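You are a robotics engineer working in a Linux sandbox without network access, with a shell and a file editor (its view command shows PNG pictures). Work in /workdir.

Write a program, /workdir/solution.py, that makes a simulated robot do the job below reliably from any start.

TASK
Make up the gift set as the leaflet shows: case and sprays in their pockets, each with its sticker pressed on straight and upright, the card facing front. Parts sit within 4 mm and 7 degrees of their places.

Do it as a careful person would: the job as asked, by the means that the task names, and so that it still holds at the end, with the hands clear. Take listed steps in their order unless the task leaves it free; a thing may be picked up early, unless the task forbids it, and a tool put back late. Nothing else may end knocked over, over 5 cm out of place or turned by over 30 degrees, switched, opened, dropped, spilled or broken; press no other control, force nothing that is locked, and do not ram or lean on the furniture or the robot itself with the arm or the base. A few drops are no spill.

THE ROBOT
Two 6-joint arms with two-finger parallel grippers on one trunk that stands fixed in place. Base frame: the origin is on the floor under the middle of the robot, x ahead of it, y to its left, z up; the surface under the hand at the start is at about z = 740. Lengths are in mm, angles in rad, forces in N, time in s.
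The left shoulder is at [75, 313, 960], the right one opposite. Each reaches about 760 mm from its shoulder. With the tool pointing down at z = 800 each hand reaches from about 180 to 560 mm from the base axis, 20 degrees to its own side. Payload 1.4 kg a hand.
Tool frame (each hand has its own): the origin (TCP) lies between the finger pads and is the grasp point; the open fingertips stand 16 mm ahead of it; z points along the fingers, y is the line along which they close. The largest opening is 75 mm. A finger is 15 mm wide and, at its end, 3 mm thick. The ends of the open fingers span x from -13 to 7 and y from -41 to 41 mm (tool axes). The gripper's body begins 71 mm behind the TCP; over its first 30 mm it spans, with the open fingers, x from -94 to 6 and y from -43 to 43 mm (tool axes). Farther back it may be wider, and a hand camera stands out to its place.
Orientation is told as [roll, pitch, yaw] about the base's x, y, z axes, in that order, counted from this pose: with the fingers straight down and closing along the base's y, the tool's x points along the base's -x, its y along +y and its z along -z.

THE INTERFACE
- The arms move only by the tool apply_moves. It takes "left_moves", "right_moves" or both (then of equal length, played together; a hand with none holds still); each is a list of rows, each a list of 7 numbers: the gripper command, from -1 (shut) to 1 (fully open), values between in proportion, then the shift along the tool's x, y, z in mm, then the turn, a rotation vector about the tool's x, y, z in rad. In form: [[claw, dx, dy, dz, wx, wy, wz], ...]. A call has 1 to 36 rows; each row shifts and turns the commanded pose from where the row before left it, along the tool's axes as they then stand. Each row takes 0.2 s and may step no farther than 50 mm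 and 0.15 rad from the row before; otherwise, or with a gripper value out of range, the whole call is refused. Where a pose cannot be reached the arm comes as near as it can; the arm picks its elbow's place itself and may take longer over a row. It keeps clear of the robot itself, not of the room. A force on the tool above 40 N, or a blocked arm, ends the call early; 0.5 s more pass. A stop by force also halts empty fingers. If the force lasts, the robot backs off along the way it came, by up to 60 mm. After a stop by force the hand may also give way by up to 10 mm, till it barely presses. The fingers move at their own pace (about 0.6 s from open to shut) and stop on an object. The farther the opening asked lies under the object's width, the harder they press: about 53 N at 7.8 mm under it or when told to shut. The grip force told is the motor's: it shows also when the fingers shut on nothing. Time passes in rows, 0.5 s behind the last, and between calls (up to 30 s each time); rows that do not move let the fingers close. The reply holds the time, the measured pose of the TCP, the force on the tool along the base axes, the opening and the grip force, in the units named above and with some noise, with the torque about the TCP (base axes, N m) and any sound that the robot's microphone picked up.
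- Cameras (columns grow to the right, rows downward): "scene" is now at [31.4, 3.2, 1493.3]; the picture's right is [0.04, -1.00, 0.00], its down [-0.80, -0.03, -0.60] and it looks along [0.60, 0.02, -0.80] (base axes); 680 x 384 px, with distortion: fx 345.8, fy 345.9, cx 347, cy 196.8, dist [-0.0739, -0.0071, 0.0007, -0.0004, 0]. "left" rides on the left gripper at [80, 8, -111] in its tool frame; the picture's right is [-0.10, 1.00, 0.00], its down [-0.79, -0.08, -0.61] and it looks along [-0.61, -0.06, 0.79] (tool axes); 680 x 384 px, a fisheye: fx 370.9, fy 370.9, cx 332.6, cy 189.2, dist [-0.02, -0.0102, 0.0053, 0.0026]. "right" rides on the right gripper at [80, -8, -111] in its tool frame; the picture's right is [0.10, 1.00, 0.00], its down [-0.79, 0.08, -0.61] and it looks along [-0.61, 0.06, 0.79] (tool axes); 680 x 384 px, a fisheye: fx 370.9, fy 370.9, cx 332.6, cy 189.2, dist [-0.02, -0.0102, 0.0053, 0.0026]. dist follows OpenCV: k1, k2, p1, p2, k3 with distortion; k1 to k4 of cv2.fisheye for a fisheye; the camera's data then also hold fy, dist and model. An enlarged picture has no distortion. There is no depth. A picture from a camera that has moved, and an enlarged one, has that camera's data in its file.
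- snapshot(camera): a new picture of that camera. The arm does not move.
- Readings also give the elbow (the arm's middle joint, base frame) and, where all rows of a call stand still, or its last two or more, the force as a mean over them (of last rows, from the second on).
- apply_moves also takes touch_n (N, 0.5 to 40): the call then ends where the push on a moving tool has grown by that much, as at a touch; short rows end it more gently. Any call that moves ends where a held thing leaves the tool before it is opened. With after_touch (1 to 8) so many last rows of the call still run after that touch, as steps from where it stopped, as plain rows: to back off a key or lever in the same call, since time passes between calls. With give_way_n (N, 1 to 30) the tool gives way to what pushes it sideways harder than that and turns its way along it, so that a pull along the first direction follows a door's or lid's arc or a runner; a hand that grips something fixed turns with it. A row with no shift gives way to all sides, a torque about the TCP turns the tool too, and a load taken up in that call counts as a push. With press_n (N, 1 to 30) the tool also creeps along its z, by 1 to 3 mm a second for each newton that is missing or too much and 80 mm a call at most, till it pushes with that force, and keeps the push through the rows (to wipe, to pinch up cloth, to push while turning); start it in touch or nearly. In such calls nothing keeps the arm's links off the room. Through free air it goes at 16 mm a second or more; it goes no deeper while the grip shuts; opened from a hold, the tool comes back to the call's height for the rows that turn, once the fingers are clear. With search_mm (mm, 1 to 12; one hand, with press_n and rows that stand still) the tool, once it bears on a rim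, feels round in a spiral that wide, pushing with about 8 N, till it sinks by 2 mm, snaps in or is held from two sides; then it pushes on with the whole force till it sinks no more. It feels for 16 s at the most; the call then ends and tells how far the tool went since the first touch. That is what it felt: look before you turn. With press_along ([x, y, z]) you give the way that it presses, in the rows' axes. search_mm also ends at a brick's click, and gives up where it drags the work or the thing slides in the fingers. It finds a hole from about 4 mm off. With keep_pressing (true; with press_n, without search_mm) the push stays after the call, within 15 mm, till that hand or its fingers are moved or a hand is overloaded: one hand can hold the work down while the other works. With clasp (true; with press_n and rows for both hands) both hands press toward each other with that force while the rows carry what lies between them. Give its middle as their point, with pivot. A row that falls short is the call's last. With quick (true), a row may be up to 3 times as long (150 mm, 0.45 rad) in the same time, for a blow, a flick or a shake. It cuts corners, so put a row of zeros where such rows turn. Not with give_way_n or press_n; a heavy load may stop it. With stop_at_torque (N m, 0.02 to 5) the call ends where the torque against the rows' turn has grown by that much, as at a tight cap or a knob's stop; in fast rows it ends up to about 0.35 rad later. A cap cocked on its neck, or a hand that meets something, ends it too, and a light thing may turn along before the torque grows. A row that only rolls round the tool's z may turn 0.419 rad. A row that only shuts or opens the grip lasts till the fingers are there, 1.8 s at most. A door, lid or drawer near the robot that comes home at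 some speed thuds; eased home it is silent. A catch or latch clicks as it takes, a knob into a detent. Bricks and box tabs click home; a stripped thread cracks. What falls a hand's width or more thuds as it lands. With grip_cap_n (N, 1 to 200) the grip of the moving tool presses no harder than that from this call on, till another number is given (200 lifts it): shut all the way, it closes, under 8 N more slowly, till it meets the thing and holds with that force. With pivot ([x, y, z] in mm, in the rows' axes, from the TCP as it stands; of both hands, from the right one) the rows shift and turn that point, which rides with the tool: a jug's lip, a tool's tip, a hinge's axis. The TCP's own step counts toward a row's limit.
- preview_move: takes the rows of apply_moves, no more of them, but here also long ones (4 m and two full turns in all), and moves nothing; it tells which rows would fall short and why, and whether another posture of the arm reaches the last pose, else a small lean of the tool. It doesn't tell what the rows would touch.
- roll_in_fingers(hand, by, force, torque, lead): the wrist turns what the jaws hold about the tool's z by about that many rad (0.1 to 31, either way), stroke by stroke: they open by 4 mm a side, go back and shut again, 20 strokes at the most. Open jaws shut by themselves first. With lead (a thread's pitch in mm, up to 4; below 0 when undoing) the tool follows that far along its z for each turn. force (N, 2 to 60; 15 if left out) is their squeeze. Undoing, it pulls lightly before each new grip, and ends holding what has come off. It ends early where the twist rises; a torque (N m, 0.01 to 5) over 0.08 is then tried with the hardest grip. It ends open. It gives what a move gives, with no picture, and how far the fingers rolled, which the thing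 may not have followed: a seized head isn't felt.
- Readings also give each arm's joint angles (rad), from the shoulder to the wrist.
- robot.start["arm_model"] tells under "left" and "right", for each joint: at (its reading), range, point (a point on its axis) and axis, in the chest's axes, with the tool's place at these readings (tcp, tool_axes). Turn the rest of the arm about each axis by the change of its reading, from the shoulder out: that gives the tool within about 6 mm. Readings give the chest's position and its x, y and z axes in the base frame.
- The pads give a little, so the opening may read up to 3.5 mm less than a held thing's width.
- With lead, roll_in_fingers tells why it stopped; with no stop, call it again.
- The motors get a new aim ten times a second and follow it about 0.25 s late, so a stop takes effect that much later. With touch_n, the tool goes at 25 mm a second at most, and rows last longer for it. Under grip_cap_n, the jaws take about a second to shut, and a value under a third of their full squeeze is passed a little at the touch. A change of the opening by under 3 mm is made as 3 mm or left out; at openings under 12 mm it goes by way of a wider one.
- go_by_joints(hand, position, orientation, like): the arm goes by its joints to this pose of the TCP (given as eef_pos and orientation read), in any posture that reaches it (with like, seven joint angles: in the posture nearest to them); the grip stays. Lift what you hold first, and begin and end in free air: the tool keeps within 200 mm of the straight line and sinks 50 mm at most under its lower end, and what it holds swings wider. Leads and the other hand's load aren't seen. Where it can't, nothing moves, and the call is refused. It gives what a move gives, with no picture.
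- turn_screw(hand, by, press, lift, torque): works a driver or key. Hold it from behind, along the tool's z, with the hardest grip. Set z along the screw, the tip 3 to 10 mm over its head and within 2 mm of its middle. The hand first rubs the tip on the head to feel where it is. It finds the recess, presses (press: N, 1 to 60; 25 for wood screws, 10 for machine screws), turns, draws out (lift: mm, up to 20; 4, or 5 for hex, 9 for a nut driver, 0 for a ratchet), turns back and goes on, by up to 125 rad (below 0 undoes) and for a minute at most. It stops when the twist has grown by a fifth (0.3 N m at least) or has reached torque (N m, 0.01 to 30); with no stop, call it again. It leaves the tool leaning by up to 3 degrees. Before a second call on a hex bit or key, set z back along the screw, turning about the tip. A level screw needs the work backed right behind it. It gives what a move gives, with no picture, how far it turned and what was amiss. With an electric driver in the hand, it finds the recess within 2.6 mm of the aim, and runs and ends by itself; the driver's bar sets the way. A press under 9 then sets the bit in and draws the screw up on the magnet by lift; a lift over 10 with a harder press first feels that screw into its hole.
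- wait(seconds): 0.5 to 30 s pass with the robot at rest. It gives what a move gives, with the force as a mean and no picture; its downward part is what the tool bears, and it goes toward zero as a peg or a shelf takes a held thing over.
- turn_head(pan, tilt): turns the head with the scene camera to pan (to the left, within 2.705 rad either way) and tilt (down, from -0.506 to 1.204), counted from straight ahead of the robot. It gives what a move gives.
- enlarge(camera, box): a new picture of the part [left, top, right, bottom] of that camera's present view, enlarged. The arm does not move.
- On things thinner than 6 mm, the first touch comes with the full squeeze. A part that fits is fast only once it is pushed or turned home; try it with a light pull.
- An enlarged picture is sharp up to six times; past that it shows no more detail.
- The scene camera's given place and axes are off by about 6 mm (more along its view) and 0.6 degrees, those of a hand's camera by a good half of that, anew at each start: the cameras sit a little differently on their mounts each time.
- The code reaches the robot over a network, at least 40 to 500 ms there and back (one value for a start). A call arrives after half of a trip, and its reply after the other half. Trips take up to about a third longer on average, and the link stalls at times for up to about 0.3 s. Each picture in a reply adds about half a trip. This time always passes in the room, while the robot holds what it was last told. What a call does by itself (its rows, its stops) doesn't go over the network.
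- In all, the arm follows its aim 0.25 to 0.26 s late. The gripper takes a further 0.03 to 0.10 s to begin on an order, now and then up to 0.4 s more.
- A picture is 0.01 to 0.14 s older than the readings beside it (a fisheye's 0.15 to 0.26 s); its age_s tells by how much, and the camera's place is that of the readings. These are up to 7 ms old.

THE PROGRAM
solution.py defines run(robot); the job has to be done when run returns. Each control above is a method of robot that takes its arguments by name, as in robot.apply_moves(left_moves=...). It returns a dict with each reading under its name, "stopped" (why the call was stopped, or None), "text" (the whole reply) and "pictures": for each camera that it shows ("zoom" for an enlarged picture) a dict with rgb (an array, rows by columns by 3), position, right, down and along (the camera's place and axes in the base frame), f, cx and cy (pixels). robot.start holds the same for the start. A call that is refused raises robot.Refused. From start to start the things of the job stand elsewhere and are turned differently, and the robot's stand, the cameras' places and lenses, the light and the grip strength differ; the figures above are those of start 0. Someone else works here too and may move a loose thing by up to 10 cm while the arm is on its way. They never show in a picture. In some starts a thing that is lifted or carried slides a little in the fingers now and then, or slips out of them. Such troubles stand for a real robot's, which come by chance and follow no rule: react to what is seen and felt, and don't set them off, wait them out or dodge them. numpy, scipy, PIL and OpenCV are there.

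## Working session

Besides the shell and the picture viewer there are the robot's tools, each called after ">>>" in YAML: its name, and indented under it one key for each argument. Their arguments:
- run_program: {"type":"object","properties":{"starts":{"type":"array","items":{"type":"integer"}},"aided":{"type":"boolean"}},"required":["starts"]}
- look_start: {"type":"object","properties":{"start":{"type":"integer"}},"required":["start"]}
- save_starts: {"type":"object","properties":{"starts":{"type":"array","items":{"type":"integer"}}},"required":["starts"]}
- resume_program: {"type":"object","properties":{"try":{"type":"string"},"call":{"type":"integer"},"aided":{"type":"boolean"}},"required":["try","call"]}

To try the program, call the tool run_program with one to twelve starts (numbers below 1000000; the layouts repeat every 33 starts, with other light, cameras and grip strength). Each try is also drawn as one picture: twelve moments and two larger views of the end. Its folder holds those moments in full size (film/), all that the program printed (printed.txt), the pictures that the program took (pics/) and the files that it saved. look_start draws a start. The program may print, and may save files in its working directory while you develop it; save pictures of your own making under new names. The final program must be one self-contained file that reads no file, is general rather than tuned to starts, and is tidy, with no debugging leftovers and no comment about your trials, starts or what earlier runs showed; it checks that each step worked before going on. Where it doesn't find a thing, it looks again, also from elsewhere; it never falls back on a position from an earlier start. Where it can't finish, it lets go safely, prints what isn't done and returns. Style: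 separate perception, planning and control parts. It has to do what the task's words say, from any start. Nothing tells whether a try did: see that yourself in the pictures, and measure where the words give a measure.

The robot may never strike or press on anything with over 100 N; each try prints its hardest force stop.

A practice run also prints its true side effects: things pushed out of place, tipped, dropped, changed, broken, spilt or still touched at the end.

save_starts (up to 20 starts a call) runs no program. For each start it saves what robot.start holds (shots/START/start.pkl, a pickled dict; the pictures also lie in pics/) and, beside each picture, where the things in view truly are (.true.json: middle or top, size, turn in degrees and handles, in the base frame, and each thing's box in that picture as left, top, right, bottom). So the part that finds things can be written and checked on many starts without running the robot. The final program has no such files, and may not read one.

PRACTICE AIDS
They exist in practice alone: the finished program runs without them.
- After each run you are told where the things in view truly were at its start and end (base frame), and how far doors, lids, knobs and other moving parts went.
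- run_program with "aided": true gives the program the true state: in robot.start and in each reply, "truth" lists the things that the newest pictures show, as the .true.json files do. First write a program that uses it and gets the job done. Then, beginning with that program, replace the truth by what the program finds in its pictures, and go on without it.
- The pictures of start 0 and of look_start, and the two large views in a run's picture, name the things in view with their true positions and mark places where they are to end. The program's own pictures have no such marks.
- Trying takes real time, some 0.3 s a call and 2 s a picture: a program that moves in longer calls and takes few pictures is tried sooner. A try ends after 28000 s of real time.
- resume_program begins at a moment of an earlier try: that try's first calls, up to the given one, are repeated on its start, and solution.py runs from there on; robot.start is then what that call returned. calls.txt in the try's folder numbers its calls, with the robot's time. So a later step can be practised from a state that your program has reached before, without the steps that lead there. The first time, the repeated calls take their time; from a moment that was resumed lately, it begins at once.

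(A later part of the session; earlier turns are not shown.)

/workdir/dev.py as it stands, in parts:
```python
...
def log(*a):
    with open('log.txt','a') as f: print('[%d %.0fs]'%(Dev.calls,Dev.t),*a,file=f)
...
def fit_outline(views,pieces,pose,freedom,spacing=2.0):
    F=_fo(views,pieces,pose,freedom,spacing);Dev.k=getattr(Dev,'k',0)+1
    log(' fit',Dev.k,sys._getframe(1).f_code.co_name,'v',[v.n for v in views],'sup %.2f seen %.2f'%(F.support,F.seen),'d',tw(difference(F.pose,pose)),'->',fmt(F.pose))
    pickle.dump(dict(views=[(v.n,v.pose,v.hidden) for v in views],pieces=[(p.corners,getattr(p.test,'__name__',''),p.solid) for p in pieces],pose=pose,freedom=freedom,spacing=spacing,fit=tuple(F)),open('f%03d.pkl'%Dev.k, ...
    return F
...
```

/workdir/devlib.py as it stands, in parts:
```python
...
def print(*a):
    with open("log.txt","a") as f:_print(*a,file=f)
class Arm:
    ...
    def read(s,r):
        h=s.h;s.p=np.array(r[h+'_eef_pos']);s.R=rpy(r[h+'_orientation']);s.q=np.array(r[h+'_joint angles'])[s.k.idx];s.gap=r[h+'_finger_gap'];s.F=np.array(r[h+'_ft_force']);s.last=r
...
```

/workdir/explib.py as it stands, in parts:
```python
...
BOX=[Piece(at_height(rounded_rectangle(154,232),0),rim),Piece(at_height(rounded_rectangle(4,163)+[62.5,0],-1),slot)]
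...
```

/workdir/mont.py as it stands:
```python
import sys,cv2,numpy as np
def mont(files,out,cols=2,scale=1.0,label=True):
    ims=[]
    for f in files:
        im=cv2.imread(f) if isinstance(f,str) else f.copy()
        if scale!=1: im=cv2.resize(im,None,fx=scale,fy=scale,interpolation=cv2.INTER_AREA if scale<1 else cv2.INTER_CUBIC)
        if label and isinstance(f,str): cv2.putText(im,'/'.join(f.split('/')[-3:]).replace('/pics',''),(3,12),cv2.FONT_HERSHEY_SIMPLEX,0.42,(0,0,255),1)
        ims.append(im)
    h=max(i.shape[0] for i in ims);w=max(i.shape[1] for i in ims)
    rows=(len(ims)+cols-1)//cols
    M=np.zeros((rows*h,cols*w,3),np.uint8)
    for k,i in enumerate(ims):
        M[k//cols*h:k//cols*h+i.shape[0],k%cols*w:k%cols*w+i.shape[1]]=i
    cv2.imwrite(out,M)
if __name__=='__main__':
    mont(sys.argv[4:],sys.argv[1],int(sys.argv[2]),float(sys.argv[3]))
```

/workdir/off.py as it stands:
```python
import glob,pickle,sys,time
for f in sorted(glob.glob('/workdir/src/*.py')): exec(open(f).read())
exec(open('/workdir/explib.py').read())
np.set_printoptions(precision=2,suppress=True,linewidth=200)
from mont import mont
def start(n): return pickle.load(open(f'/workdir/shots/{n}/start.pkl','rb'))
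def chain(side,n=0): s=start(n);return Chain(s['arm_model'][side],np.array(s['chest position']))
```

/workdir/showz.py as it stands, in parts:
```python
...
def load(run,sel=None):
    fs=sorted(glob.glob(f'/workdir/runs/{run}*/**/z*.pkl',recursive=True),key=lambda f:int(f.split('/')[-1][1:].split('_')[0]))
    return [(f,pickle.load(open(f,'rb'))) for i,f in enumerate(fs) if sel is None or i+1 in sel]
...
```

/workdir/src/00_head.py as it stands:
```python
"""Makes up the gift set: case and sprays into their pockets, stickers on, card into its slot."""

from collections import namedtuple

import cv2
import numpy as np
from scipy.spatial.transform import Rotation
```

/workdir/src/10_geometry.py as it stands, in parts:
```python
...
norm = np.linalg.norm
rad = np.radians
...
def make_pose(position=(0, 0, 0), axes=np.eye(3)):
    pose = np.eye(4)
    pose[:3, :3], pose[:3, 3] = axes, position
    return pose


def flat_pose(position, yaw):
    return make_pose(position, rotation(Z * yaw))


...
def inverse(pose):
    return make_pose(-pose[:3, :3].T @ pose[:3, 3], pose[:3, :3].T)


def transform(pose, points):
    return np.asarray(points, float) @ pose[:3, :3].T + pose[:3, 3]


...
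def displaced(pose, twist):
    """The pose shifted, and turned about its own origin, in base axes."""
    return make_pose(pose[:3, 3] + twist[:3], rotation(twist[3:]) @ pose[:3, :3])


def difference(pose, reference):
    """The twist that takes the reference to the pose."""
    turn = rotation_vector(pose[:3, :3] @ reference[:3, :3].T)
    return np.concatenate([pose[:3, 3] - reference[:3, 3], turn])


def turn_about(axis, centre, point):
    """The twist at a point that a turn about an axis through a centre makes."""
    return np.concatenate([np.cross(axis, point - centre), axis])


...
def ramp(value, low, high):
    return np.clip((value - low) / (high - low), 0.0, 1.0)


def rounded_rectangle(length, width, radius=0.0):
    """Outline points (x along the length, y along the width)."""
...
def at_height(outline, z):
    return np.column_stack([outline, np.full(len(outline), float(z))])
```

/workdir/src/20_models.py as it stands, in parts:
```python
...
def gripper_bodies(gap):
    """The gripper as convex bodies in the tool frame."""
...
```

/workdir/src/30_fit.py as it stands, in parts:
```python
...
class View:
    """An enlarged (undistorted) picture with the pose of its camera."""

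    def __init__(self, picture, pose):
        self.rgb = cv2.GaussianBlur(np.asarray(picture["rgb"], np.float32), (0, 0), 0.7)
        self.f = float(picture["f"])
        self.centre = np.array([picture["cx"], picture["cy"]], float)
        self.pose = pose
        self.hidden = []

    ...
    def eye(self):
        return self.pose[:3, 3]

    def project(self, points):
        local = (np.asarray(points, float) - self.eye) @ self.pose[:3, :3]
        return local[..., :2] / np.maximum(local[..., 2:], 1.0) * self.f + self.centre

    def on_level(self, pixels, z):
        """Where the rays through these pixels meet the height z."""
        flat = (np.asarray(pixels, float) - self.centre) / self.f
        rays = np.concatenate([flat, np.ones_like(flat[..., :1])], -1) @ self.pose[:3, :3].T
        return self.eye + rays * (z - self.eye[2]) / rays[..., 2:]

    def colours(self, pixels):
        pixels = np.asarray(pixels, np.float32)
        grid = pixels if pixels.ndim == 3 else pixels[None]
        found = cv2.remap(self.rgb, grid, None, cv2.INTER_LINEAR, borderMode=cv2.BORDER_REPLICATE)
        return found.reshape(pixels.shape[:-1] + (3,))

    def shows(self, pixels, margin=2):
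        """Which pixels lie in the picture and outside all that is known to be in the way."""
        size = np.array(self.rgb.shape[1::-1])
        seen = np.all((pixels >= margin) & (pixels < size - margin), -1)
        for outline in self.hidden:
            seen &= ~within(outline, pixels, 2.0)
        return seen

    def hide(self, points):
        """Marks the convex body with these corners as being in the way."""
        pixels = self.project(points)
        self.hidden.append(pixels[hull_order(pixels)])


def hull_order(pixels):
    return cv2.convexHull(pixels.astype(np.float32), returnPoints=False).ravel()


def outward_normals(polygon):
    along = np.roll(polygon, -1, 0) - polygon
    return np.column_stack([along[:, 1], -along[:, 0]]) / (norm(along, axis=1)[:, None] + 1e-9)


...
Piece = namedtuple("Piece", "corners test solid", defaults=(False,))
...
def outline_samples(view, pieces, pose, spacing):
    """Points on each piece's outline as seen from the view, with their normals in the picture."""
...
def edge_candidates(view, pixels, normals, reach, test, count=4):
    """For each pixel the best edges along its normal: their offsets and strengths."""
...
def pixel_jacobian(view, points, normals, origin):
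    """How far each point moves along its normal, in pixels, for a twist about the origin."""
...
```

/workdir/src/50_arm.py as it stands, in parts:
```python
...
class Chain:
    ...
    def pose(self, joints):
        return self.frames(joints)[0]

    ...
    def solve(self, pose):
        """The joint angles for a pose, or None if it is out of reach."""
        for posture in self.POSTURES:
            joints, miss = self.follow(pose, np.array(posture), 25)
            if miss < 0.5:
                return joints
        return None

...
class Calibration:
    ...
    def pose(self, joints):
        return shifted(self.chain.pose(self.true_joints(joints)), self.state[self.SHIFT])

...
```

View /workdir/pics/a.png

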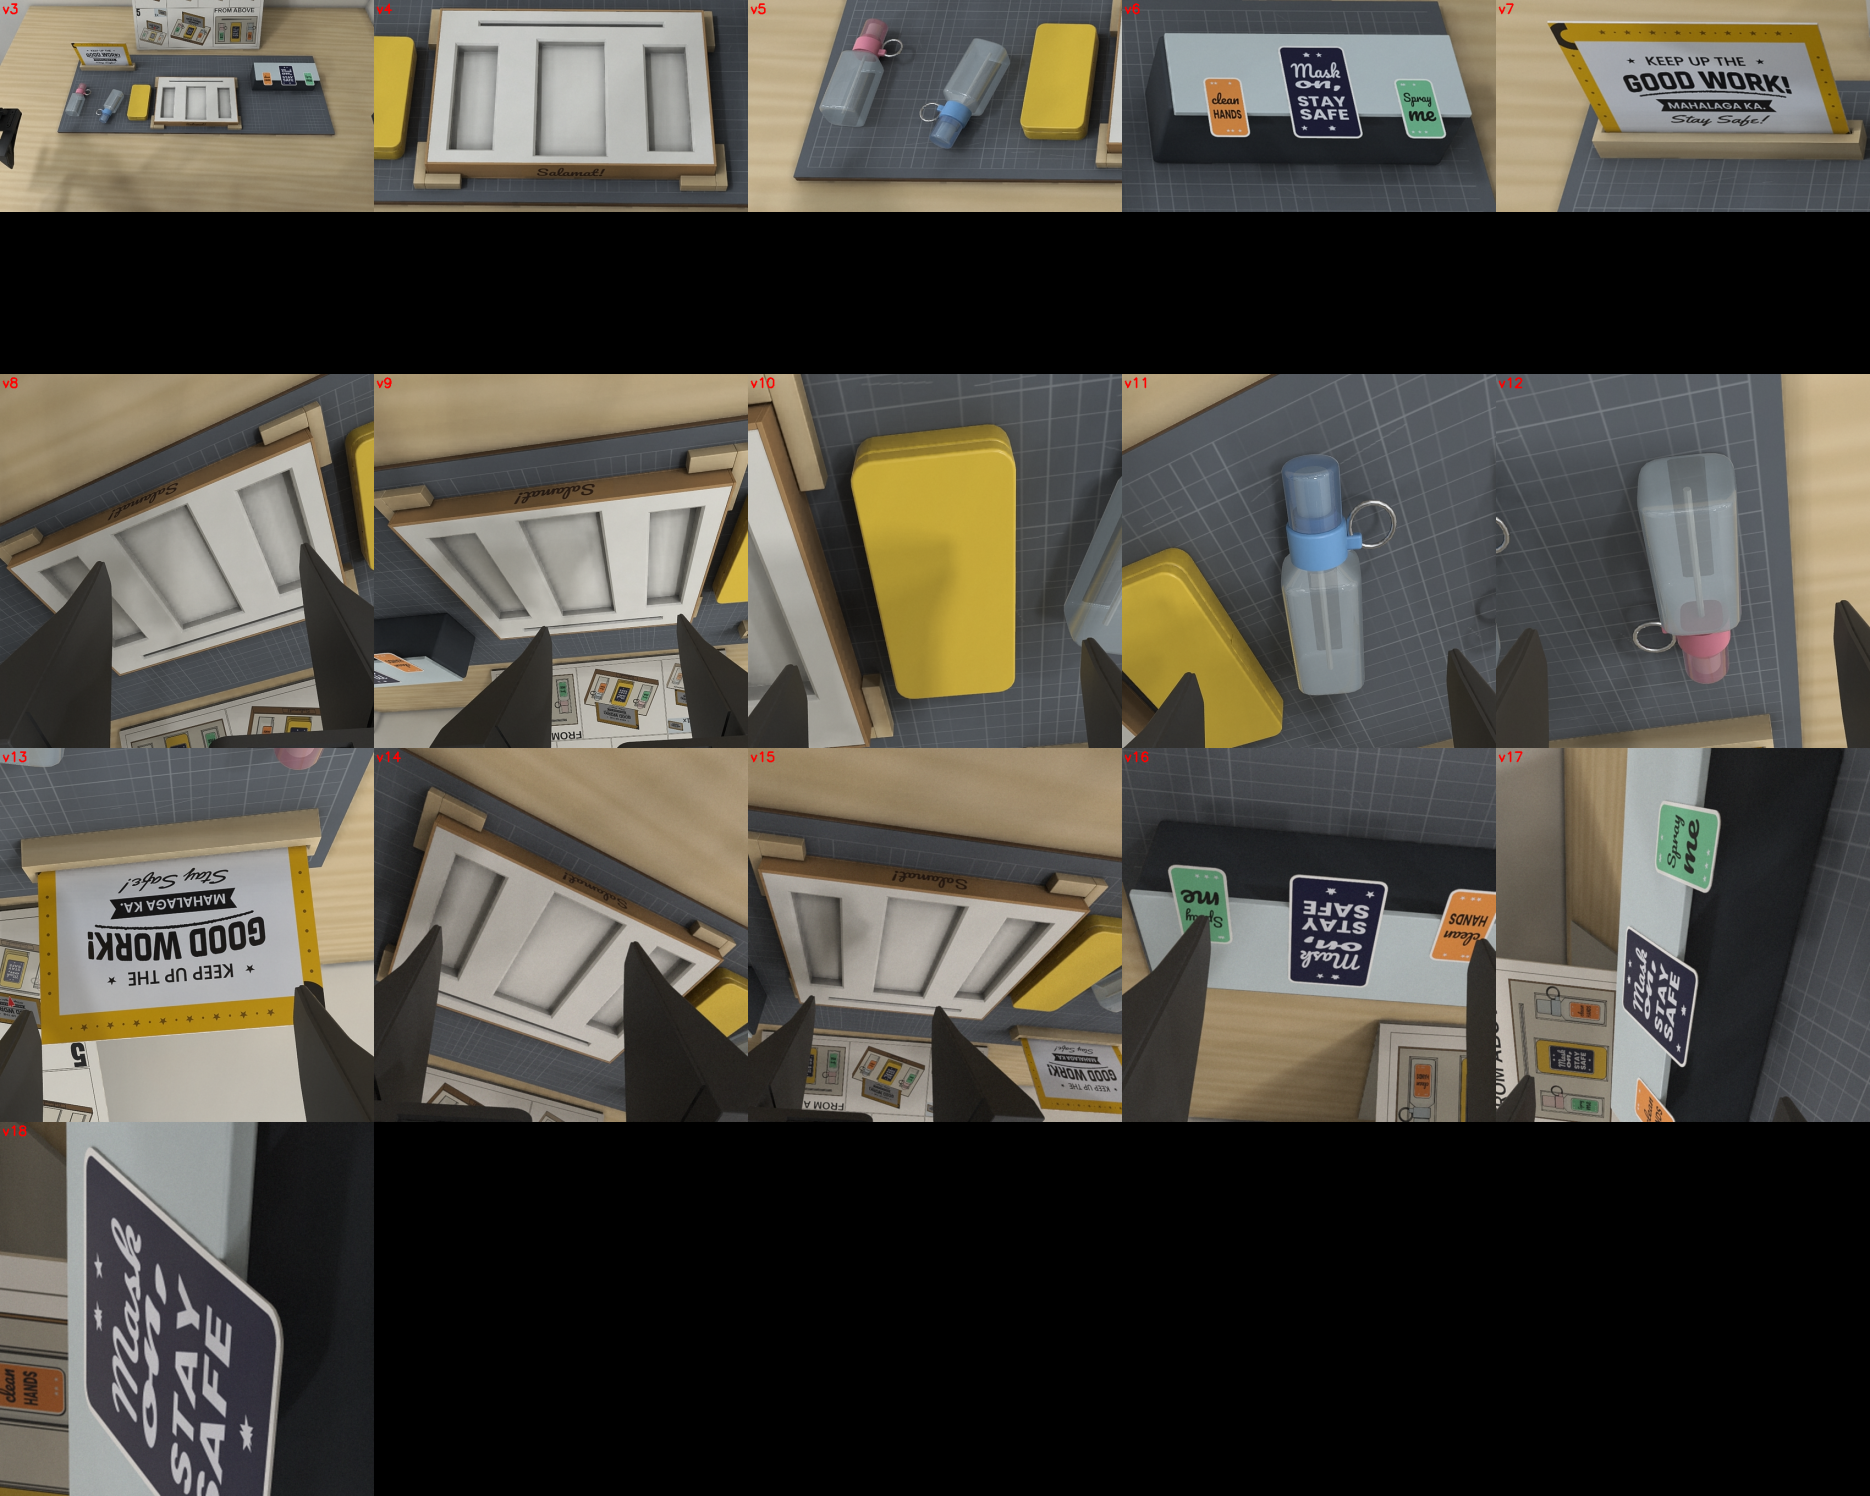

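```bash
cd /workdir && cat > data.py <<'E'
from off import *
import showf
STARTS=[0,1,2,3,5,6,9,10,14,16,18,19]
def lv(run,n):
    d=pickle.load(open(f'{run}/v{n:03d}.pkl','rb'));d['rgb']=cv2.imread(f'{run}/v{n:03d}.png')[...,::-1]
    v=View(d,d['pose']);v.raw=np.ascontiguousarray(d['rgb'][...,::-1]);v.truth=d['truth'];v.n=n;v.d=d;return v
def ds(s,n): return lv(f'/workdir/runs/024_start{s}',n)
def tp(v,name):
    t=[x for k,x in v.truth.items() if name in k][0]
    return flat_pose(t['centre'],rad(t['yaw']+90))@make_pose([0,7.5*('spray' in t['name']),0])
def boxpose(v): return make_pose([500,265+tp(v,'navy')[1,3],772])
def camfree(v,o,s,a): return [np.r_[e*s,0,0,0] for e in np.eye(3)]+[turn_about(e*a,v.eye,o) for e in np.eye(3)]
draw=lambda v,P,T,col=(0,0,255),im=None,sp=2.5: showf.draw(v,P,T,col,im,sp)
E
cat > t12.py <<'E'
from data import *
R={}
for s in STARTS:
    v=ds(s,4);B=boxpose(v);F=fit_outline([v],BOX,B,camfree(v,B[:3,3],8,.012));fix=B@inverse(F.pose)
    def col(v,T,p,r=1.5):
        P=np.array(p)+np.random.default_rng(0).uniform(-r,r,(30,3))*[1,1,0]
        return np.median(v.colours(v.project(transform(T,P))),0)
    v.pose=fix@v.pose;w=col(v,B,[-10,47,0],8)
    print(s,'sup %.2f'%F.support,difference(F.pose,B)[:3],np.degrees(difference(F.pose,B)[3:]),'white',w,'L',col(ds(s,9),B,[-10,47,0],6),'R',col(ds(s,15),B,[-10,47,0],6))
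    V={n:ds(s,n) for n in(3,5,6,7)}
    for u in V.values(): u.pose=fix@u.pose
    I=np.eye(4)
    for k,n,T,p,r in(('white3',3,B,[-10,47,0],5),('wood',3,B,[-200,100,-32],30),('mat',3,B,[-50,-200,-24],20),('case',5,tp(v,'case'),[0,0,11],20),('pcollar',5,tp(v,'pink'),[22,0,12],3),('pcap',5,tp(v,'pink'),[42,0,10],3),('pbody',5,tp(v,'pink'),[-25,0,17],8),('bcollar',5,tp(v,'blue'),[22,0,12],3),('bcap',5,tp(v,'blue'),[42,0,10],3),
      ('navy',6,tp(v,'navy'),[0,0,0],17),('green',6,tp(v,'green'),[15,0,0],4),('orange',6,tp(v,'orange'),[15,0,0],4),('liner',6,tp(v,'navy'),[30,40,0],8),('block',6,tp(v,'navy'),[-17,40,-45],1),('card',7,tp(v,'card'),[-2,-74,30],1),('bar',7,tp(v,'card'),[-4,0,-45],1),('boxside',4,B,[-79,60,-10],.3)):
        c=col(V.get(n,v),T,p,r)/w*200;l=np.log(c+10);R.setdefault(k,[]).append([l[0]-l[1],l[2]-l[1],c.mean()])
for k,a in R.items(): a=np.array(a);print('%8s'%k,'r-g %5.2f..%5.2f  b-g %5.2f..%5.2f  v %3.0f..%3.0f'%tuple(np.c_[a.min(0),a.max(0)].ravel()))
E
python3 t12.py
```

```text
0 sup 1.00 [15.76 -7.65  4.46] [ 0.06 -0.91 -0.51] white [199.54 201.   197.98] L [206.   204.64 197.42] R [188.7  183.47 176.31]
1 sup 0.99 [-0.18  3.79 -4.53] [ 0.35  0.59 -0.18] white [191.11 190.81 180.59] L [186.25 176.96 164.48] R [173.9  164.21 152.64]
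2 sup 1.00 [-2.91  1.35 -1.06] [ 0.2   0.3  -0.06] white [186.19 187.35 184.24] L [179.75 178.   175.87] R [181.44 184.85 182.76]
3 sup 0.99 [  2.35  -0.03 -13.1 ] [-0.15  0.19  0.13] white [210.6  206.96 186.93] L [231.25 223.53 201.37] R [194.46 191.42 175.34]
5 sup 0.99 [11.02  6.61 -0.65] [ 0.52 -0.65  0.28] white [207.91 211.45 210.32] L [217.43 220.39 216.06] R [199.68 201.67 198.71]
6 sup 0.99 [-9.93 -2.7   4.71] [ 0.08  0.46 -0.18] white [153.24 154.44 150.75] L [164.74 153.46 143.44] R [149.49 156.   154.15]
9 sup 0.99 [ 8.69  2.38 -1.  ] [0.13 0.3  0.26] white [195.18 177.2  157.23] L [176.94 162.56 148.22] R [153.87 139.9  122.65]
10 sup 1.00 [16.21 -7.88 -5.42] [-0.05 -0.3  -0.27] white [170.84 163.34 153.48] L [194.55 185.75 171.37] R [175.85 170.54 161.57]
14 sup 1.00 [ -6.56   2.24 -10.39] [ 0.19  0.86 -0.03] white [201.58 190.33 170.11] L [195.26 188.92 169.64] R [206.05 190.76 158.8 ]
16 sup 0.99 [ 7.7  -8.86 -1.12] [ 0.19 -0.36 -0.55] white [171.98 169.48 154.45] L [149.76 151.02 146.88] R [182.64 173.31 159.43]
18 sup 1.00 [-0.58 -4.83  1.21] [-0.31  0.28  0.09] white [161.19 161.79 160.08] L [205.4  205.37 204.48] R [189.85 190.26 186.92]
19 sup 1.00 [-0.11  4.06  2.08] [-0.03 -0.15  0.17] white [219.04 211.69 201.1 ] L [172.72 162.5  152.2 ] R [227.52 218.74 205.03]
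  white3 r-g -0.00.. 0.01  b-g -0.00.. 0.01  v 199..202
    wood r-g  0.09.. 0.12  b-g -0.22..-0.19  v 122..153
     mat r-g -0.07..-0.04  b-g  0.07.. 0.09  v  77.. 82
    case r-g  0.14.. 0.15  b-g -0.97..-0.90  v 142..151
 pcollar r-g  0.41.. 0.47  b-g  0.15.. 0.18  v 149..173
    pcap r-g  0.21.. 0.25  b-g  0.07.. 0.08  v 133..152
   pbody r-g -0.07..-0.05  b-g  0.04.. 0.06  v 136..148
 bcollar r-g -0.35..-0.32  b-g  0.27.. 0.29  v 139..149
    bcap r-g -0.15..-0.13  b-g  0.14.. 0.16  v 123..140
    navy r-g -0.04.. 0.01  b-g  0.12.. 0.22  v  52..107
   green r-g -0.49..-0.46  b-g -0.24..-0.20  v 122..131
  orange r-g  0.42.. 0.45  b-g -0.66..-0.61  v 117..129
   liner r-g -0.07..-0.06  b-g  0.03.. 0.05  v 162..176
   block r-g -0.08..-0.03  b-g  0.07.. 0.13  v  24.. 33
    card r-g  0.25.. 0.31  b-g -1.78..-1.49  v  60.. 81
     bar r-g  0.07.. 0.09  b-g -0.20..-0.17  v 126..139
 boxside r-g  0.22.. 0.26  b-g -0.38..-0.31  v  58.. 80
```

```bash
cd /workdir && cat > src/35_things.py <<'E'
# ---------------------------------------------------------------------------
# Perception: how the things look (colours are balanced on the box's white top)
# ---------------------------------------------------------------------------

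def redness(colours):
    return np.log((colours[..., 0] + 10) / (colours[..., 1] + 10))


def blueness(colours):
    return np.log((colours[..., 2] + 10) / (colours[..., 1] + 10))


def brightness(colours):
    return np.log(colours.mean(-1) + 10)


def yellow(colours):
    return ramp(-blueness(colours), 0.4, 0.6) * ramp(redness(colours), 0.4, 0.33) * ramp(redness(colours), -0.05, 0.05)


def pink(colours):
    return ramp(redness(colours), 0.06, 0.36) * ramp(blueness(colours), -0.08, 0.0)


def blue(colours):
    return ramp(blueness(colours) - redness(colours), 0.2, 0.5) * ramp(redness(colours), -0.06, -0.12)


def green(colours):
    return ramp(-redness(colours), 0.15, 0.35) * ramp(-blueness(colours), 0.0, 0.1)


def orange(colours):
    return ramp(redness(colours), 0.25, 0.37) * ramp(-blueness(colours), 0.3, 0.5)


def navy(colours):
    return ramp(blueness(colours), 0.11, 0.2) * ramp(redness(colours), -0.1, -0.05) * ramp(redness(colours), 0.2, 0.1)


def edge_of(colour, step=0.3):
    """A test for edges with more of a colour inside than outside."""
    return lambda inside, outside: ramp(colour(inside) - colour(outside), step / 4, step)


def box_rim(inside, outside):
    warmth = [redness(side) - blueness(side) for side in (inside, outside)]
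    return (ramp(inside[..., 2] / (outside[..., 2] + 5), 1.25, 1.6) * ramp(warmth[0], 0.5, 0.35)
            * (0.55 + 0.45 * ramp(warmth[1] - warmth[0], 0.05, 0.2)))


def box_slot(inside, outside):
    return 0.5 * ramp(outside[..., 2] / (inside[..., 2] + 5), 1.0, 1.15) * ramp(redness(inside) - blueness(inside), 0.45, 0.3)


def clear_plastic(inside, outside):
    lighter = ramp(brightness(inside) - brightness(outside), 0.04, 0.2) * ramp(blueness(outside), -0.05, 0.02)
    cooler = ramp(blueness(inside) - blueness(outside), 0.01, 0.06)
    return np.maximum(lighter, cooler)


def slab(length, width, radius, layers):
    """Corners of a rounded body; each layer is a height and how far it is drawn in."""
    return np.vstack([at_height(rounded_rectangle(length - 2 * inset, width - 2 * inset, radius - inset), z)
                      for z, inset in layers])


def along_x(points):
    return points[:, [2, 0, 1]]


def rod(diameter, begin, end):
    return along_x(slab(diameter, diameter, diameter / 2, [(begin, 0), (end, 0)]))


def spray_pieces(colour):
    body = along_x(np.vstack([slab(34, 34, 6, [(-51, 3), (-50, 1), (-47, 0), (8, 0)]), slab(22, 22, 11, [(15, 0)])]))
    return [Piece(body, clear_plastic, True), Piece(rod(24, 15, 29), edge_of(colour), True),
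            Piece(rod(21.5, 29, 51), edge_of(colour, 0.12), True)]


BOX_PIECES = [Piece(at_height(rounded_rectangle(154, 232), 0), box_rim),
              Piece(at_height(rounded_rectangle(4, 163) + [62.5, 0], -1), box_slot)]
CASE_PIECES = [Piece(slab(112, 56, 9, [(-11, 2), (-9, 0), (9, 0), (11, 2)]), edge_of(yellow))]
E
sed -i 's/        self.rgb = cv2.GaussianBlur(np.asarray(picture\["rgb"\], np.float32), (0, 0), 0.7)/        self.rgb = cv2.GaussianBlur(np.asarray(picture["rgb"], np.float32), (0, 0), 0.7) * np.float32(gains)/; s/    def __init__(self, picture, pose):/    def __init__(self, picture, pose, gains=1.0):/' src/30_fit.py
cat >> data.py <<'E'
_W={}
def white(s,n):
    if (s,n) not in _W:
        v=ds(s,n);B=boxpose(v);fix=np.eye(4)
        if n==4: F=fit_outline([v],BOX,B,camfree(v,B[:3,3],8,.012));fix=B@inverse(F.pose);v.pose=fix@v.pose
        P=np.array([[x,y,0] for x in range(-60,40,5) for y in(-47,47)]);w=np.median(v.colours(v.project(transform(B,P))),0)
        _W[s,n]=(w.mean()/w,fix)
    return _W[s,n]
def db(s,n):
    v=ds(s,n);g,fix=white(s,4 if n<8 else 9 if n<14 else 15);v.rgb=v.rgb*np.float32(g);v.pose=fix@v.pose
    if n>=8:
        c=pickle.load(open(f'/workdir/runs/024_start{s}/f00{1 if n<14 else 2}.pkl','rb'));mount=inverse(c['fit'][0])@c['views'][0][1]
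        for b in gripper_bodies(75): v.hide(transform(v.pose@inverse(mount),b))
    return v
def free(sx,sy,sz,a,b,c): return np.diag([sx,sy,sz,rad(a),rad(b),rad(c)])
def tw(e): return '%s %sdeg'%(e[:3].round(1),np.degrees(e[3:]).round(1))
E
cat > t13.py <<'E'
from data import *
ims=[];rg=np.random.default_rng(1)
for name,n,P in(('case',10,CASE_PIECES),('blue',11,spray_pieces(blue)),('pink',12,spray_pieces(pink))):
  E=[];E2=[]
  for s in STARTS:
    for nn,EE in((n,E),(5,E2)):
        v=db(s,nn);T=tp(v,name)
        F=fit_outline([v],P,displaced(T,rg.normal(size=6)*[4,4,0,0,0,.06]),free(6,6,2 if nn>5 else .5,.5,.5,6))
        e=difference(F.pose,T);EE.append([*e[:3],*np.degrees(e[3:]),F.support,F.seen])
        if nn==n and s in(0,2,6,14): ims.append(draw(v,P,F.pose))
  for EE in(E,E2): EE=np.array(EE);print(name,'mean',EE.mean(0),'sd',EE.std(0),'minsup',EE[:,6].min())
mont(ims,'pics/a.png',4,.7)
E
python3 t13.py
```

```text
case mean [-1.88  0.42  1.14  0.39 -0.64  0.27  0.94  1.  ] sd [0.32 0.95 0.81 0.1  0.15 0.13 0.01 0.  ] minsup 0.9273743016759777
case mean [-0.51  0.04  1.03 -0.18 -1.54 -0.25  0.94  1.  ] sd [0.17 0.15 0.21 0.18 0.04 0.11 0.07 0.  ] minsup 0.7640449438202247
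blue mean [ 2.08  1.76 -2.91  0.42 -0.5   0.07  0.63  1.  ] sd [2.17 1.12 0.89 0.35 0.22 0.24 0.07 0.  ] minsup 0.5401459854014599
blue mean [-0.17  1.03 -0.97  2.65  0.97  0.27  0.82  1.  ] sd [0.39 0.2  0.08 0.28 0.28 0.17 0.06 0.  ] minsup 0.7051282051282052
pink mean [-0.69  3.18 -4.35  0.37 -0.64  0.04  0.68  1.  ] sd [3.91 1.57 1.11 0.78 0.66 0.4  0.11 0.  ] minsup 0.46710526315789475
pink mean [ 1.01  1.24 -1.02  1.   -0.03  0.32  0.78  0.99] sd [0.3  0.36 0.19 1.52 0.91 0.54 0.11 0.04] minsup 0.625
```

View /workdir/pics/a.png

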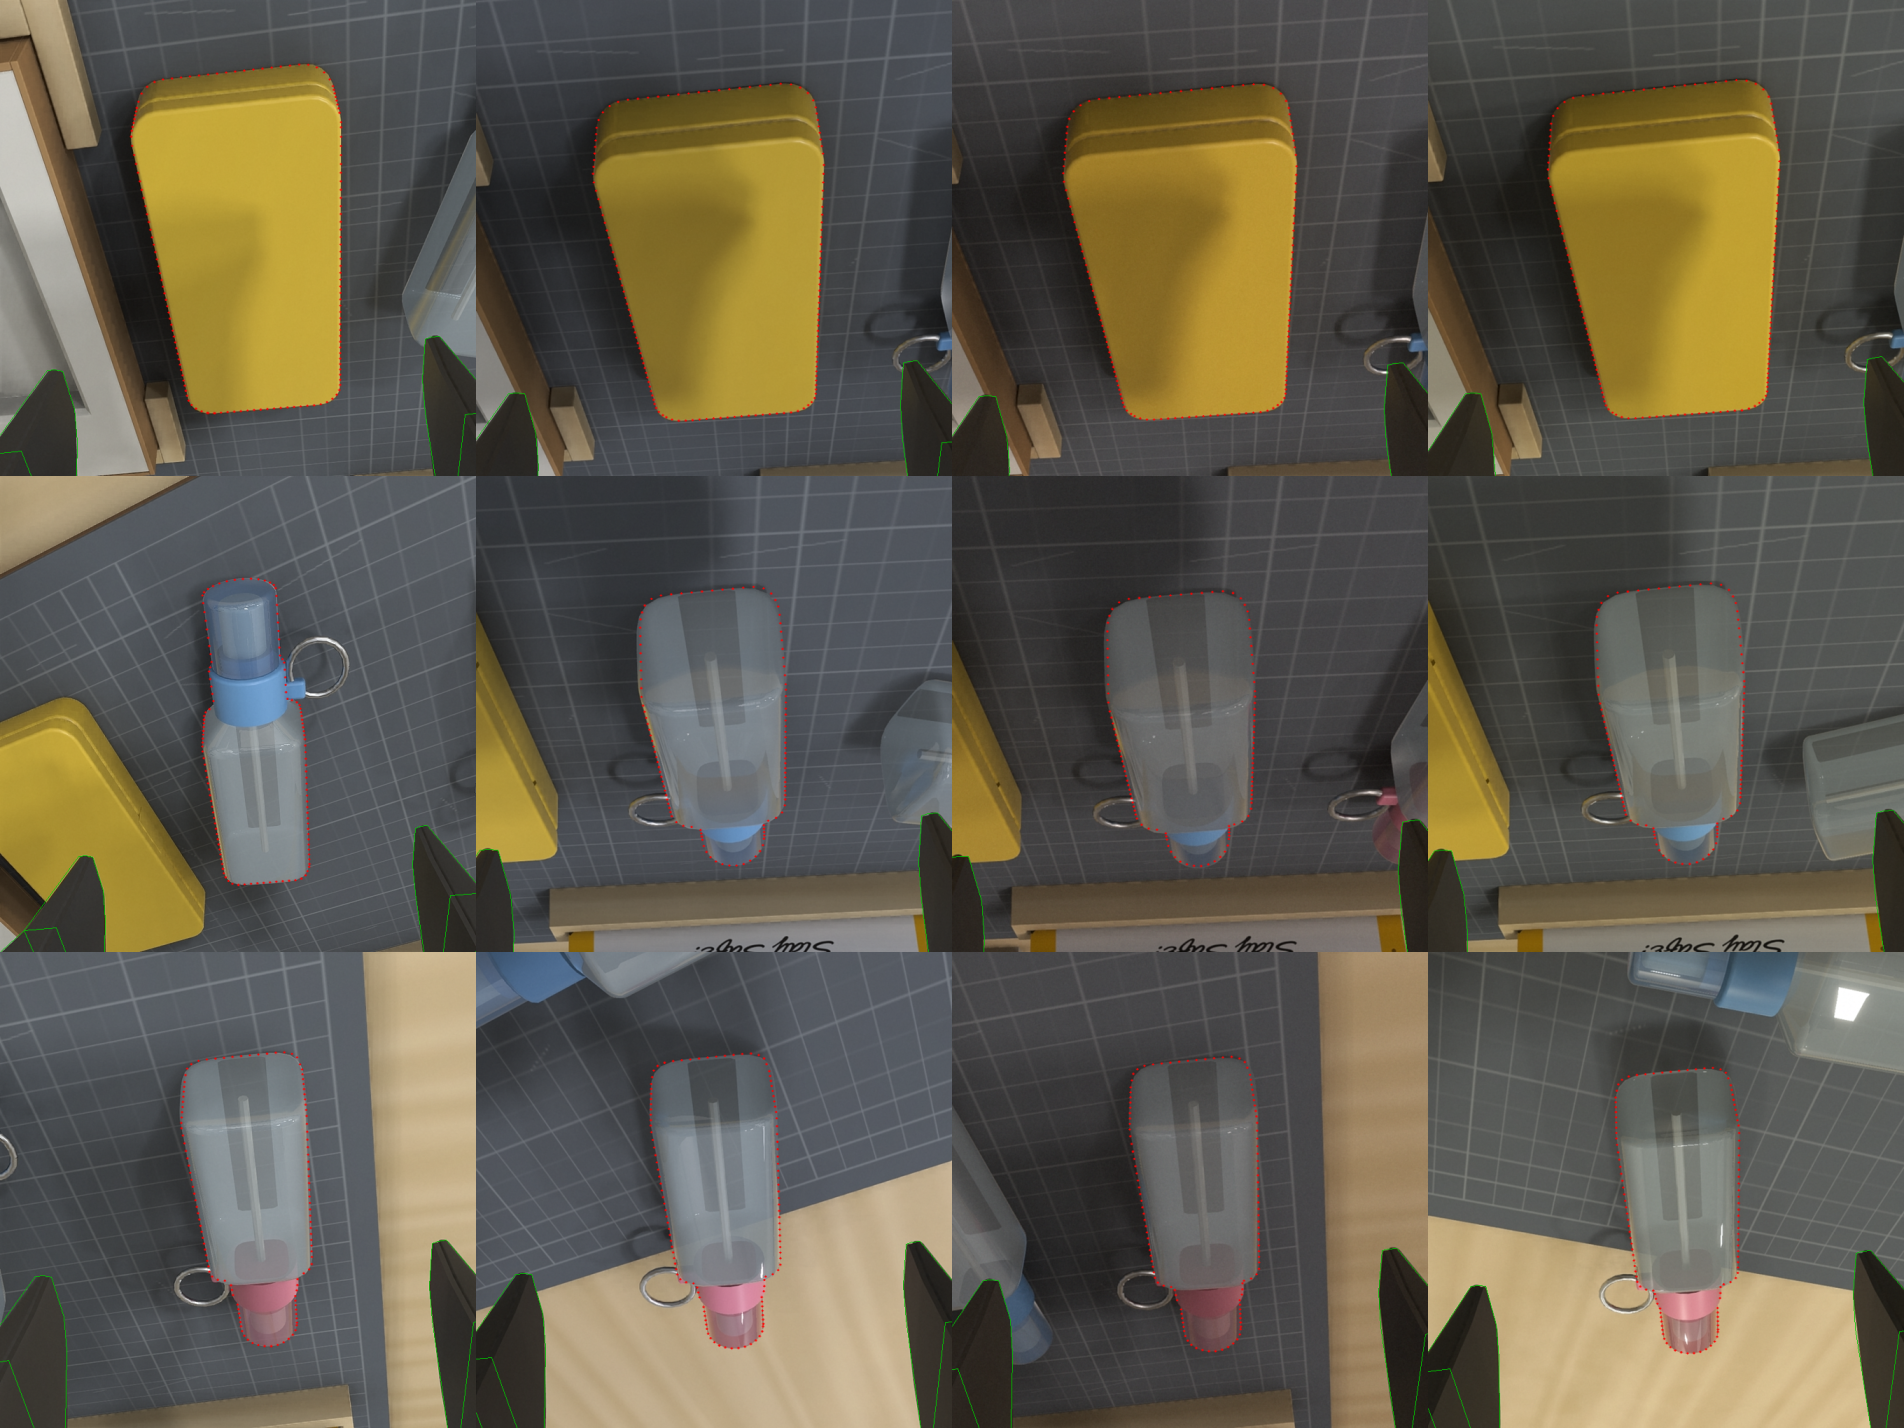

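```bash
cd /workdir && nproc && cat > t14.py <<'E'
from data import *
from scipy.optimize import least_squares
def spray(p,colour):
    w,h,r,x0,f,x1,ds,xs,dc,c0,c1,dk,k1,kf=p
    body=along_x(np.vstack([slab(w,h,r,[(x0,f),(x0+.3*f,.3*f),(x0+f,0),(x1,0)]),slab(ds,ds,ds/2,[(xs,0)])]))
    return [Piece(body,clear_plastic,True),Piece(rod(dc,c0,c1),edge_of(colour),True),Piece(along_x(slab(dk,dk,dk/2,[(c1,0),(k1-kf,0),(k1,kf)])),edge_of(colour,.12),True)]
def case(p,_):
    l,w,r,t,f,b,g,ins=p
    return [Piece(slab(l,w,r,[(b,g+ins),(b+g,ins),(4,0),(t-f,0),(t,f)]),edge_of(yellow))]
def sd(poly,px):
    n=outward_normals(poly);ok=norm(np.roll(poly,-1,0)-poly,axis=1)>1e-3
    return (px@n[ok].T-np.sum(poly[ok]*n[ok],1)).max(1)
def go(model,p0,items):
    p=np.array(p0,float);V=[(db(s,n),name,col) for s in STARTS for n,name,col in items]
    V=[(v,tp(v,name),col) for v,name,col in V]
    for it in range(4):
        obs=[]
        for v,T,col in V:
            P=model(p,col);sg=.3 if v.n<8 else 1.3
            F=fit_outline([v],P,T,free(sg,sg,sg,.1,.1,.4))
            if F.seen<.4 or F.support<.4: continue
            pts=[]
            for pc,(X_,N) in zip(P,outline_samples(v,P,F.pose,2.)):
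                u=v.project(X_);k=v.shows(u)
                if k.sum()<2: pts.append(np.zeros((0,2)));continue
                o,st=edge_candidates(v,u[k],N[k],5,pc.test,1);g=st[:,0]>.3
                pts.append((u[k]+N[k]*o)[g])
            obs.append((v,T,F.pose,col,pts,sg))
        def res(p):
            out=[(p-p0)*.5]
            for v,T,Fp,col,pts,sg in obs:
                r=[];J=[]
                for pc,q in zip(model(p,col),pts):
                    if len(q)==0: continue
                    C=transform(T,pc.corners);u=v.project(C);poly=u[hull_order(u)];r.append(sd(poly,q))
                    nn=np.column_stack([(sd(poly,q+e)-sd(poly,q-e))*50 for e in np.eye(2)*.01])
                    J.append(pixel_jacobian(v,v.on_level(q,T[2,3]),nn,T[:3,3])@free(sg,sg,sg,.1,.1,.4).T)
                r=np.concatenate(r);J=np.vstack(J);w=np.ones(len(r))*.3
                for _ in range(3):
                    x=np.linalg.solve(J.T@(J*w[:,None])+np.eye(6),J.T@(r*w));w=.3/(1+((r-J@x)/1.)**2)
                e=r-J@x;out+=[np.sign(e)*np.sqrt(.3*np.log1p(e**2)),x]
            return np.concatenate(out)
        S=least_squares(res,p,diff_step=None,x_scale=1,max_nfev=4,jac=lambda p:np.column_stack([(res(p+e)-res(p-e))/.2 for e in np.eye(len(p))*.1]));p=S.x;print(len(obs),S.cost.round(),p,flush=True)
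if sys.argv[1]=='s': go(spray,[34,34,7,-51,3,8,22,15,24,15,29,21.5,51,1],[(5,'pink',pink),(5,'blue',blue),(11,'blue',blue),(12,'pink',pink),(10,'blue',blue),(12,'blue',blue),(11,'pink',pink)])
else: go(case,[112,56,9,11,1.5,-11,1.5,0],[(5,'case',0),(10,'case',0),(11,'case',0),(15,'case',0),(4,'case',0)])
E
export OMP_NUM_THREADS=1; (python3 t14.py c > /tmp/c.txt &) ; time python3 t14.py s; cat /tmp/c.txt
```

```text
2
53 684.0 [ 33.62  33.24   7.85 -50.65   1.98   8.25  22.55  15.65  24.18  15.    28.87  20.97  51.     1.21]
54 713.0 [ 33.71  33.61   8.36 -50.28   1.35   8.11  22.87  15.86  24.07  15.    28.88  20.96  51.03   1.31]
54 710.0 [ 33.73  33.81   8.56 -50.25   1.37   8.08  22.77  16.    24.14  15.    28.72  20.93  51.06   1.29]
54 712.0 [ 33.76  33.83   8.62 -50.2    1.28   8.09  22.77  15.89  24.13  15.    28.76  20.97  51.04   1.31]
39 161.0 [112.35  56.07   8.4   11.59   1.24 -12.26   2.8   -0.04]
39 155.0 [112.29  56.06   8.23  11.63   1.26 -11.8    2.26  -0.03]
39 151.0 [112.25  56.04   8.15  11.67   1.23 -11.73   2.24  -0.03]
39 151.0 [112.25  56.05   8.15  11.66   1.24 -11.73   2.24  -0.03]
real	1m54.757s
user	1m51.632s
sys	0m2.671s
```

```bash
cd /workdir && python3 - <<'E'
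s=open('src/35_things.py').read()
i=s.index('def spray_pieces')
s=s[:i]+'''def spray_pieces(colour):
    body = np.vstack([slab(33.8, 33.8, 8.6, [(-50.2, 1.3), (-49.8, 0.4), (-49, 0), (8.1, 0)]), slab(22.8, 22.8, 11.4, [(15.9, 0)])])
    cap = slab(21, 21, 10.5, [(28.8, 0), (49.7, 0), (51, 1.3)])
    return [Piece(along_x(body), clear_plastic, True), Piece(rod(24.1, 15, 28.8), edge_of(colour), True),
            Piece(along_x(cap), edge_of(colour, 0.12), True)]


def darker_than_white(inside, outside):
    return ramp(brightness(outside) - brightness(inside), 0.1, 0.4) * ramp(blueness(inside), -0.05, 0.05)


BOX_PIECES = [Piece(at_height(rounded_rectangle(154, 232), 0), box_rim),
              Piece(at_height(rounded_rectangle(4, 163) + [62.5, 0], -1), box_slot)]
CASE_PIECES = [Piece(slab(112.2, 56, 8.2, [(-11.7, 2.2), (-9.5, 0), (10.4, 0), (11.7, 1.2)]), edge_of(yellow))]
'''
open('src/35_things.py','w').write(s)
E
cat > t15.py <<'E'
from data import *
def stick(l,w,r,b,test): return [Piece(at_height(rounded_rectangle(l-2*b,w-2*b,r),0),test)]
ims=[]
for name,l,w,test in(('navy',72,42,darker_than_white),('green',46,24,edge_of(green)),('orange',46,24,edge_of(orange))):
  for b in (1.0,1.3,1.6):
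   for r in (2,3):
    E=[]
    for s in STARTS[:8]:
      for n in(6,16):
        v=db(s,n);T=tp(v,name);T[2,3]=814.3;P=stick(l,w,r,b,test)
        F=fit_outline([v],P,T,free(2,2,.3,.1,.1,1),1.);e=difference(F.pose,T);E.append([*e[:3],*np.degrees(e[3:]),F.support,F.seen])
        if s==0 and b==1.3 and r==3: ims.append(draw(v,P,F.pose,sp=1.5))
    E=np.array(E);print(name,b,r,'head',E[::2].mean(0)[[0,1,2,5,6]],'hand',E[1::2].mean(0)[[0,1,2,5,6]],E[1::2].std(0)[:2])
mont(ims[:2],'pics/a.png',2,1)
E
python3 t13.py; python3 t15.py
```

```text
case mean [-0.75  0.46 -0.44  0.34  0.06  0.25  0.96  1.  ] sd [0.38 0.95 0.84 0.1  0.16 0.13 0.01 0.  ] minsup 0.945054945054945
case mean [-0.11  0.14  0.05 -0.07 -0.13  0.05  0.94  1.  ] sd [0.07 0.09 0.05 0.06 0.04 0.05 0.06 0.  ] minsup 0.8232044198895028
blue mean [-0.65  1.61  0.02  0.06 -0.04  0.19  0.8   1.  ] sd [1.04 1.   1.05 0.24 0.18 0.23 0.03 0.  ] minsup 0.75
blue mean [-0.37  0.68 -0.01  0.3  -0.02  0.08  0.93  1.  ] sd [0.21 0.18 0.1  0.26 0.07 0.11 0.03 0.  ] minsup 0.8896103896103896
pink mean [-1.65  2.7  -1.21  0.54 -0.15 -0.04  0.79  1.  ] sd [3.27 1.26 0.94 0.33 0.52 0.43 0.14 0.  ] minsup 0.4794520547945205
pink mean [ 0.09  0.48  0.33 -0.46 -0.05 -0.16  0.92  0.99] sd [0.25 0.39 0.23 0.34 0.18 0.48 0.02 0.03] minsup 0.881578947368421
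navy 1.0 2 head [ 0.2  -0.46 -0.2  -0.14  1.  ] hand [ 0.39 -1.18 -1.54 -0.02  0.99] [1.39 1.26]
navy 1.0 3 head [ 0.16 -0.44 -0.14 -0.13  1.  ] hand [ 0.31 -1.19 -1.46 -0.02  1.  ] [1.38 1.26]
navy 1.3 2 head [-0.35 -0.19  0.48 -0.07  1.  ] hand [-1.23 -1.24 -0.01 -0.02  0.99] [1.38 1.24]
navy 1.3 3 head [-0.41 -0.16  0.55 -0.05  1.  ] hand [-1.36 -1.24  0.11 -0.02  1.  ] [1.38 1.24]
navy 1.6 2 head [-0.86  0.06  1.1   0.    1.  ] hand [-2.9  -1.3   1.57 -0.02  1.  ] [1.38 1.22]
navy 1.6 3 head [-0.92  0.08  1.15  0.    0.98] hand [-3.02 -1.3   1.68 -0.02  1.  ] [1.37 1.22]
green 1.0 2 head [ 0.33 -0.59 -0.26 -0.2   0.99] hand [ 0.56 -1.47 -1.17 -0.14  0.96] [1.48 1.24]
green 1.0 3 head [ 0.28 -0.56 -0.19 -0.15  1.  ] hand [ 0.42 -1.43 -1.04 -0.12  1.  ] [1.45 1.22]
green 1.3 2 head [-0.04 -0.36  0.21 -0.06  1.  ] hand [-1.16 -0.92  0.53 -0.05  0.99] [1.44 1.22]
green 1.3 3 head [-0.11 -0.32  0.3  -0.01  1.  ] hand [-1.42 -0.84  0.77  0.    1.  ] [1.43 1.21]
green 1.6 2 head [-0.38 -0.15  0.64  0.06  1.  ] hand [-2.84 -0.37  2.17  0.12  0.97] [1.46 1.22]
green 1.6 3 head [-0.44 -0.12  0.7   0.05  0.96] hand [-3.15 -0.27  2.46  0.19  0.97] [1.46 1.21]
orange 1.0 2 head [ 0.36 -0.4  -0.27 -0.13  1.  ] hand [ 0.24 -0.94 -1.6   0.03  0.97] [1.39 1.3 ]
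orange 1.0 3 head [ 0.31 -0.37 -0.21 -0.1   1.  ] hand [ 0.15 -0.99 -1.49  0.03  1.  ] [1.38 1.3 ]
orange 1.3 2 head [-0.04 -0.24  0.23 -0.04  1.  ] hand [-1.2  -1.57 -0.15 -0.04  1.  ] [1.41 1.28]
orange 1.3 3 head [-0.11 -0.22  0.31 -0.01  1.  ] hand [-1.37 -1.64  0.03 -0.05  1.  ] [1.42 1.28]
orange 1.6 2 head [-0.38 -0.11  0.66  0.04  1.  ] hand [-2.61 -2.19  1.26 -0.09  0.95] [1.48 1.27]
orange 1.6 3 head [-0.44 -0.09  0.72  0.02  0.97] hand [-2.81 -2.28  1.47 -0.15  0.95] [1.48 1.27]
```

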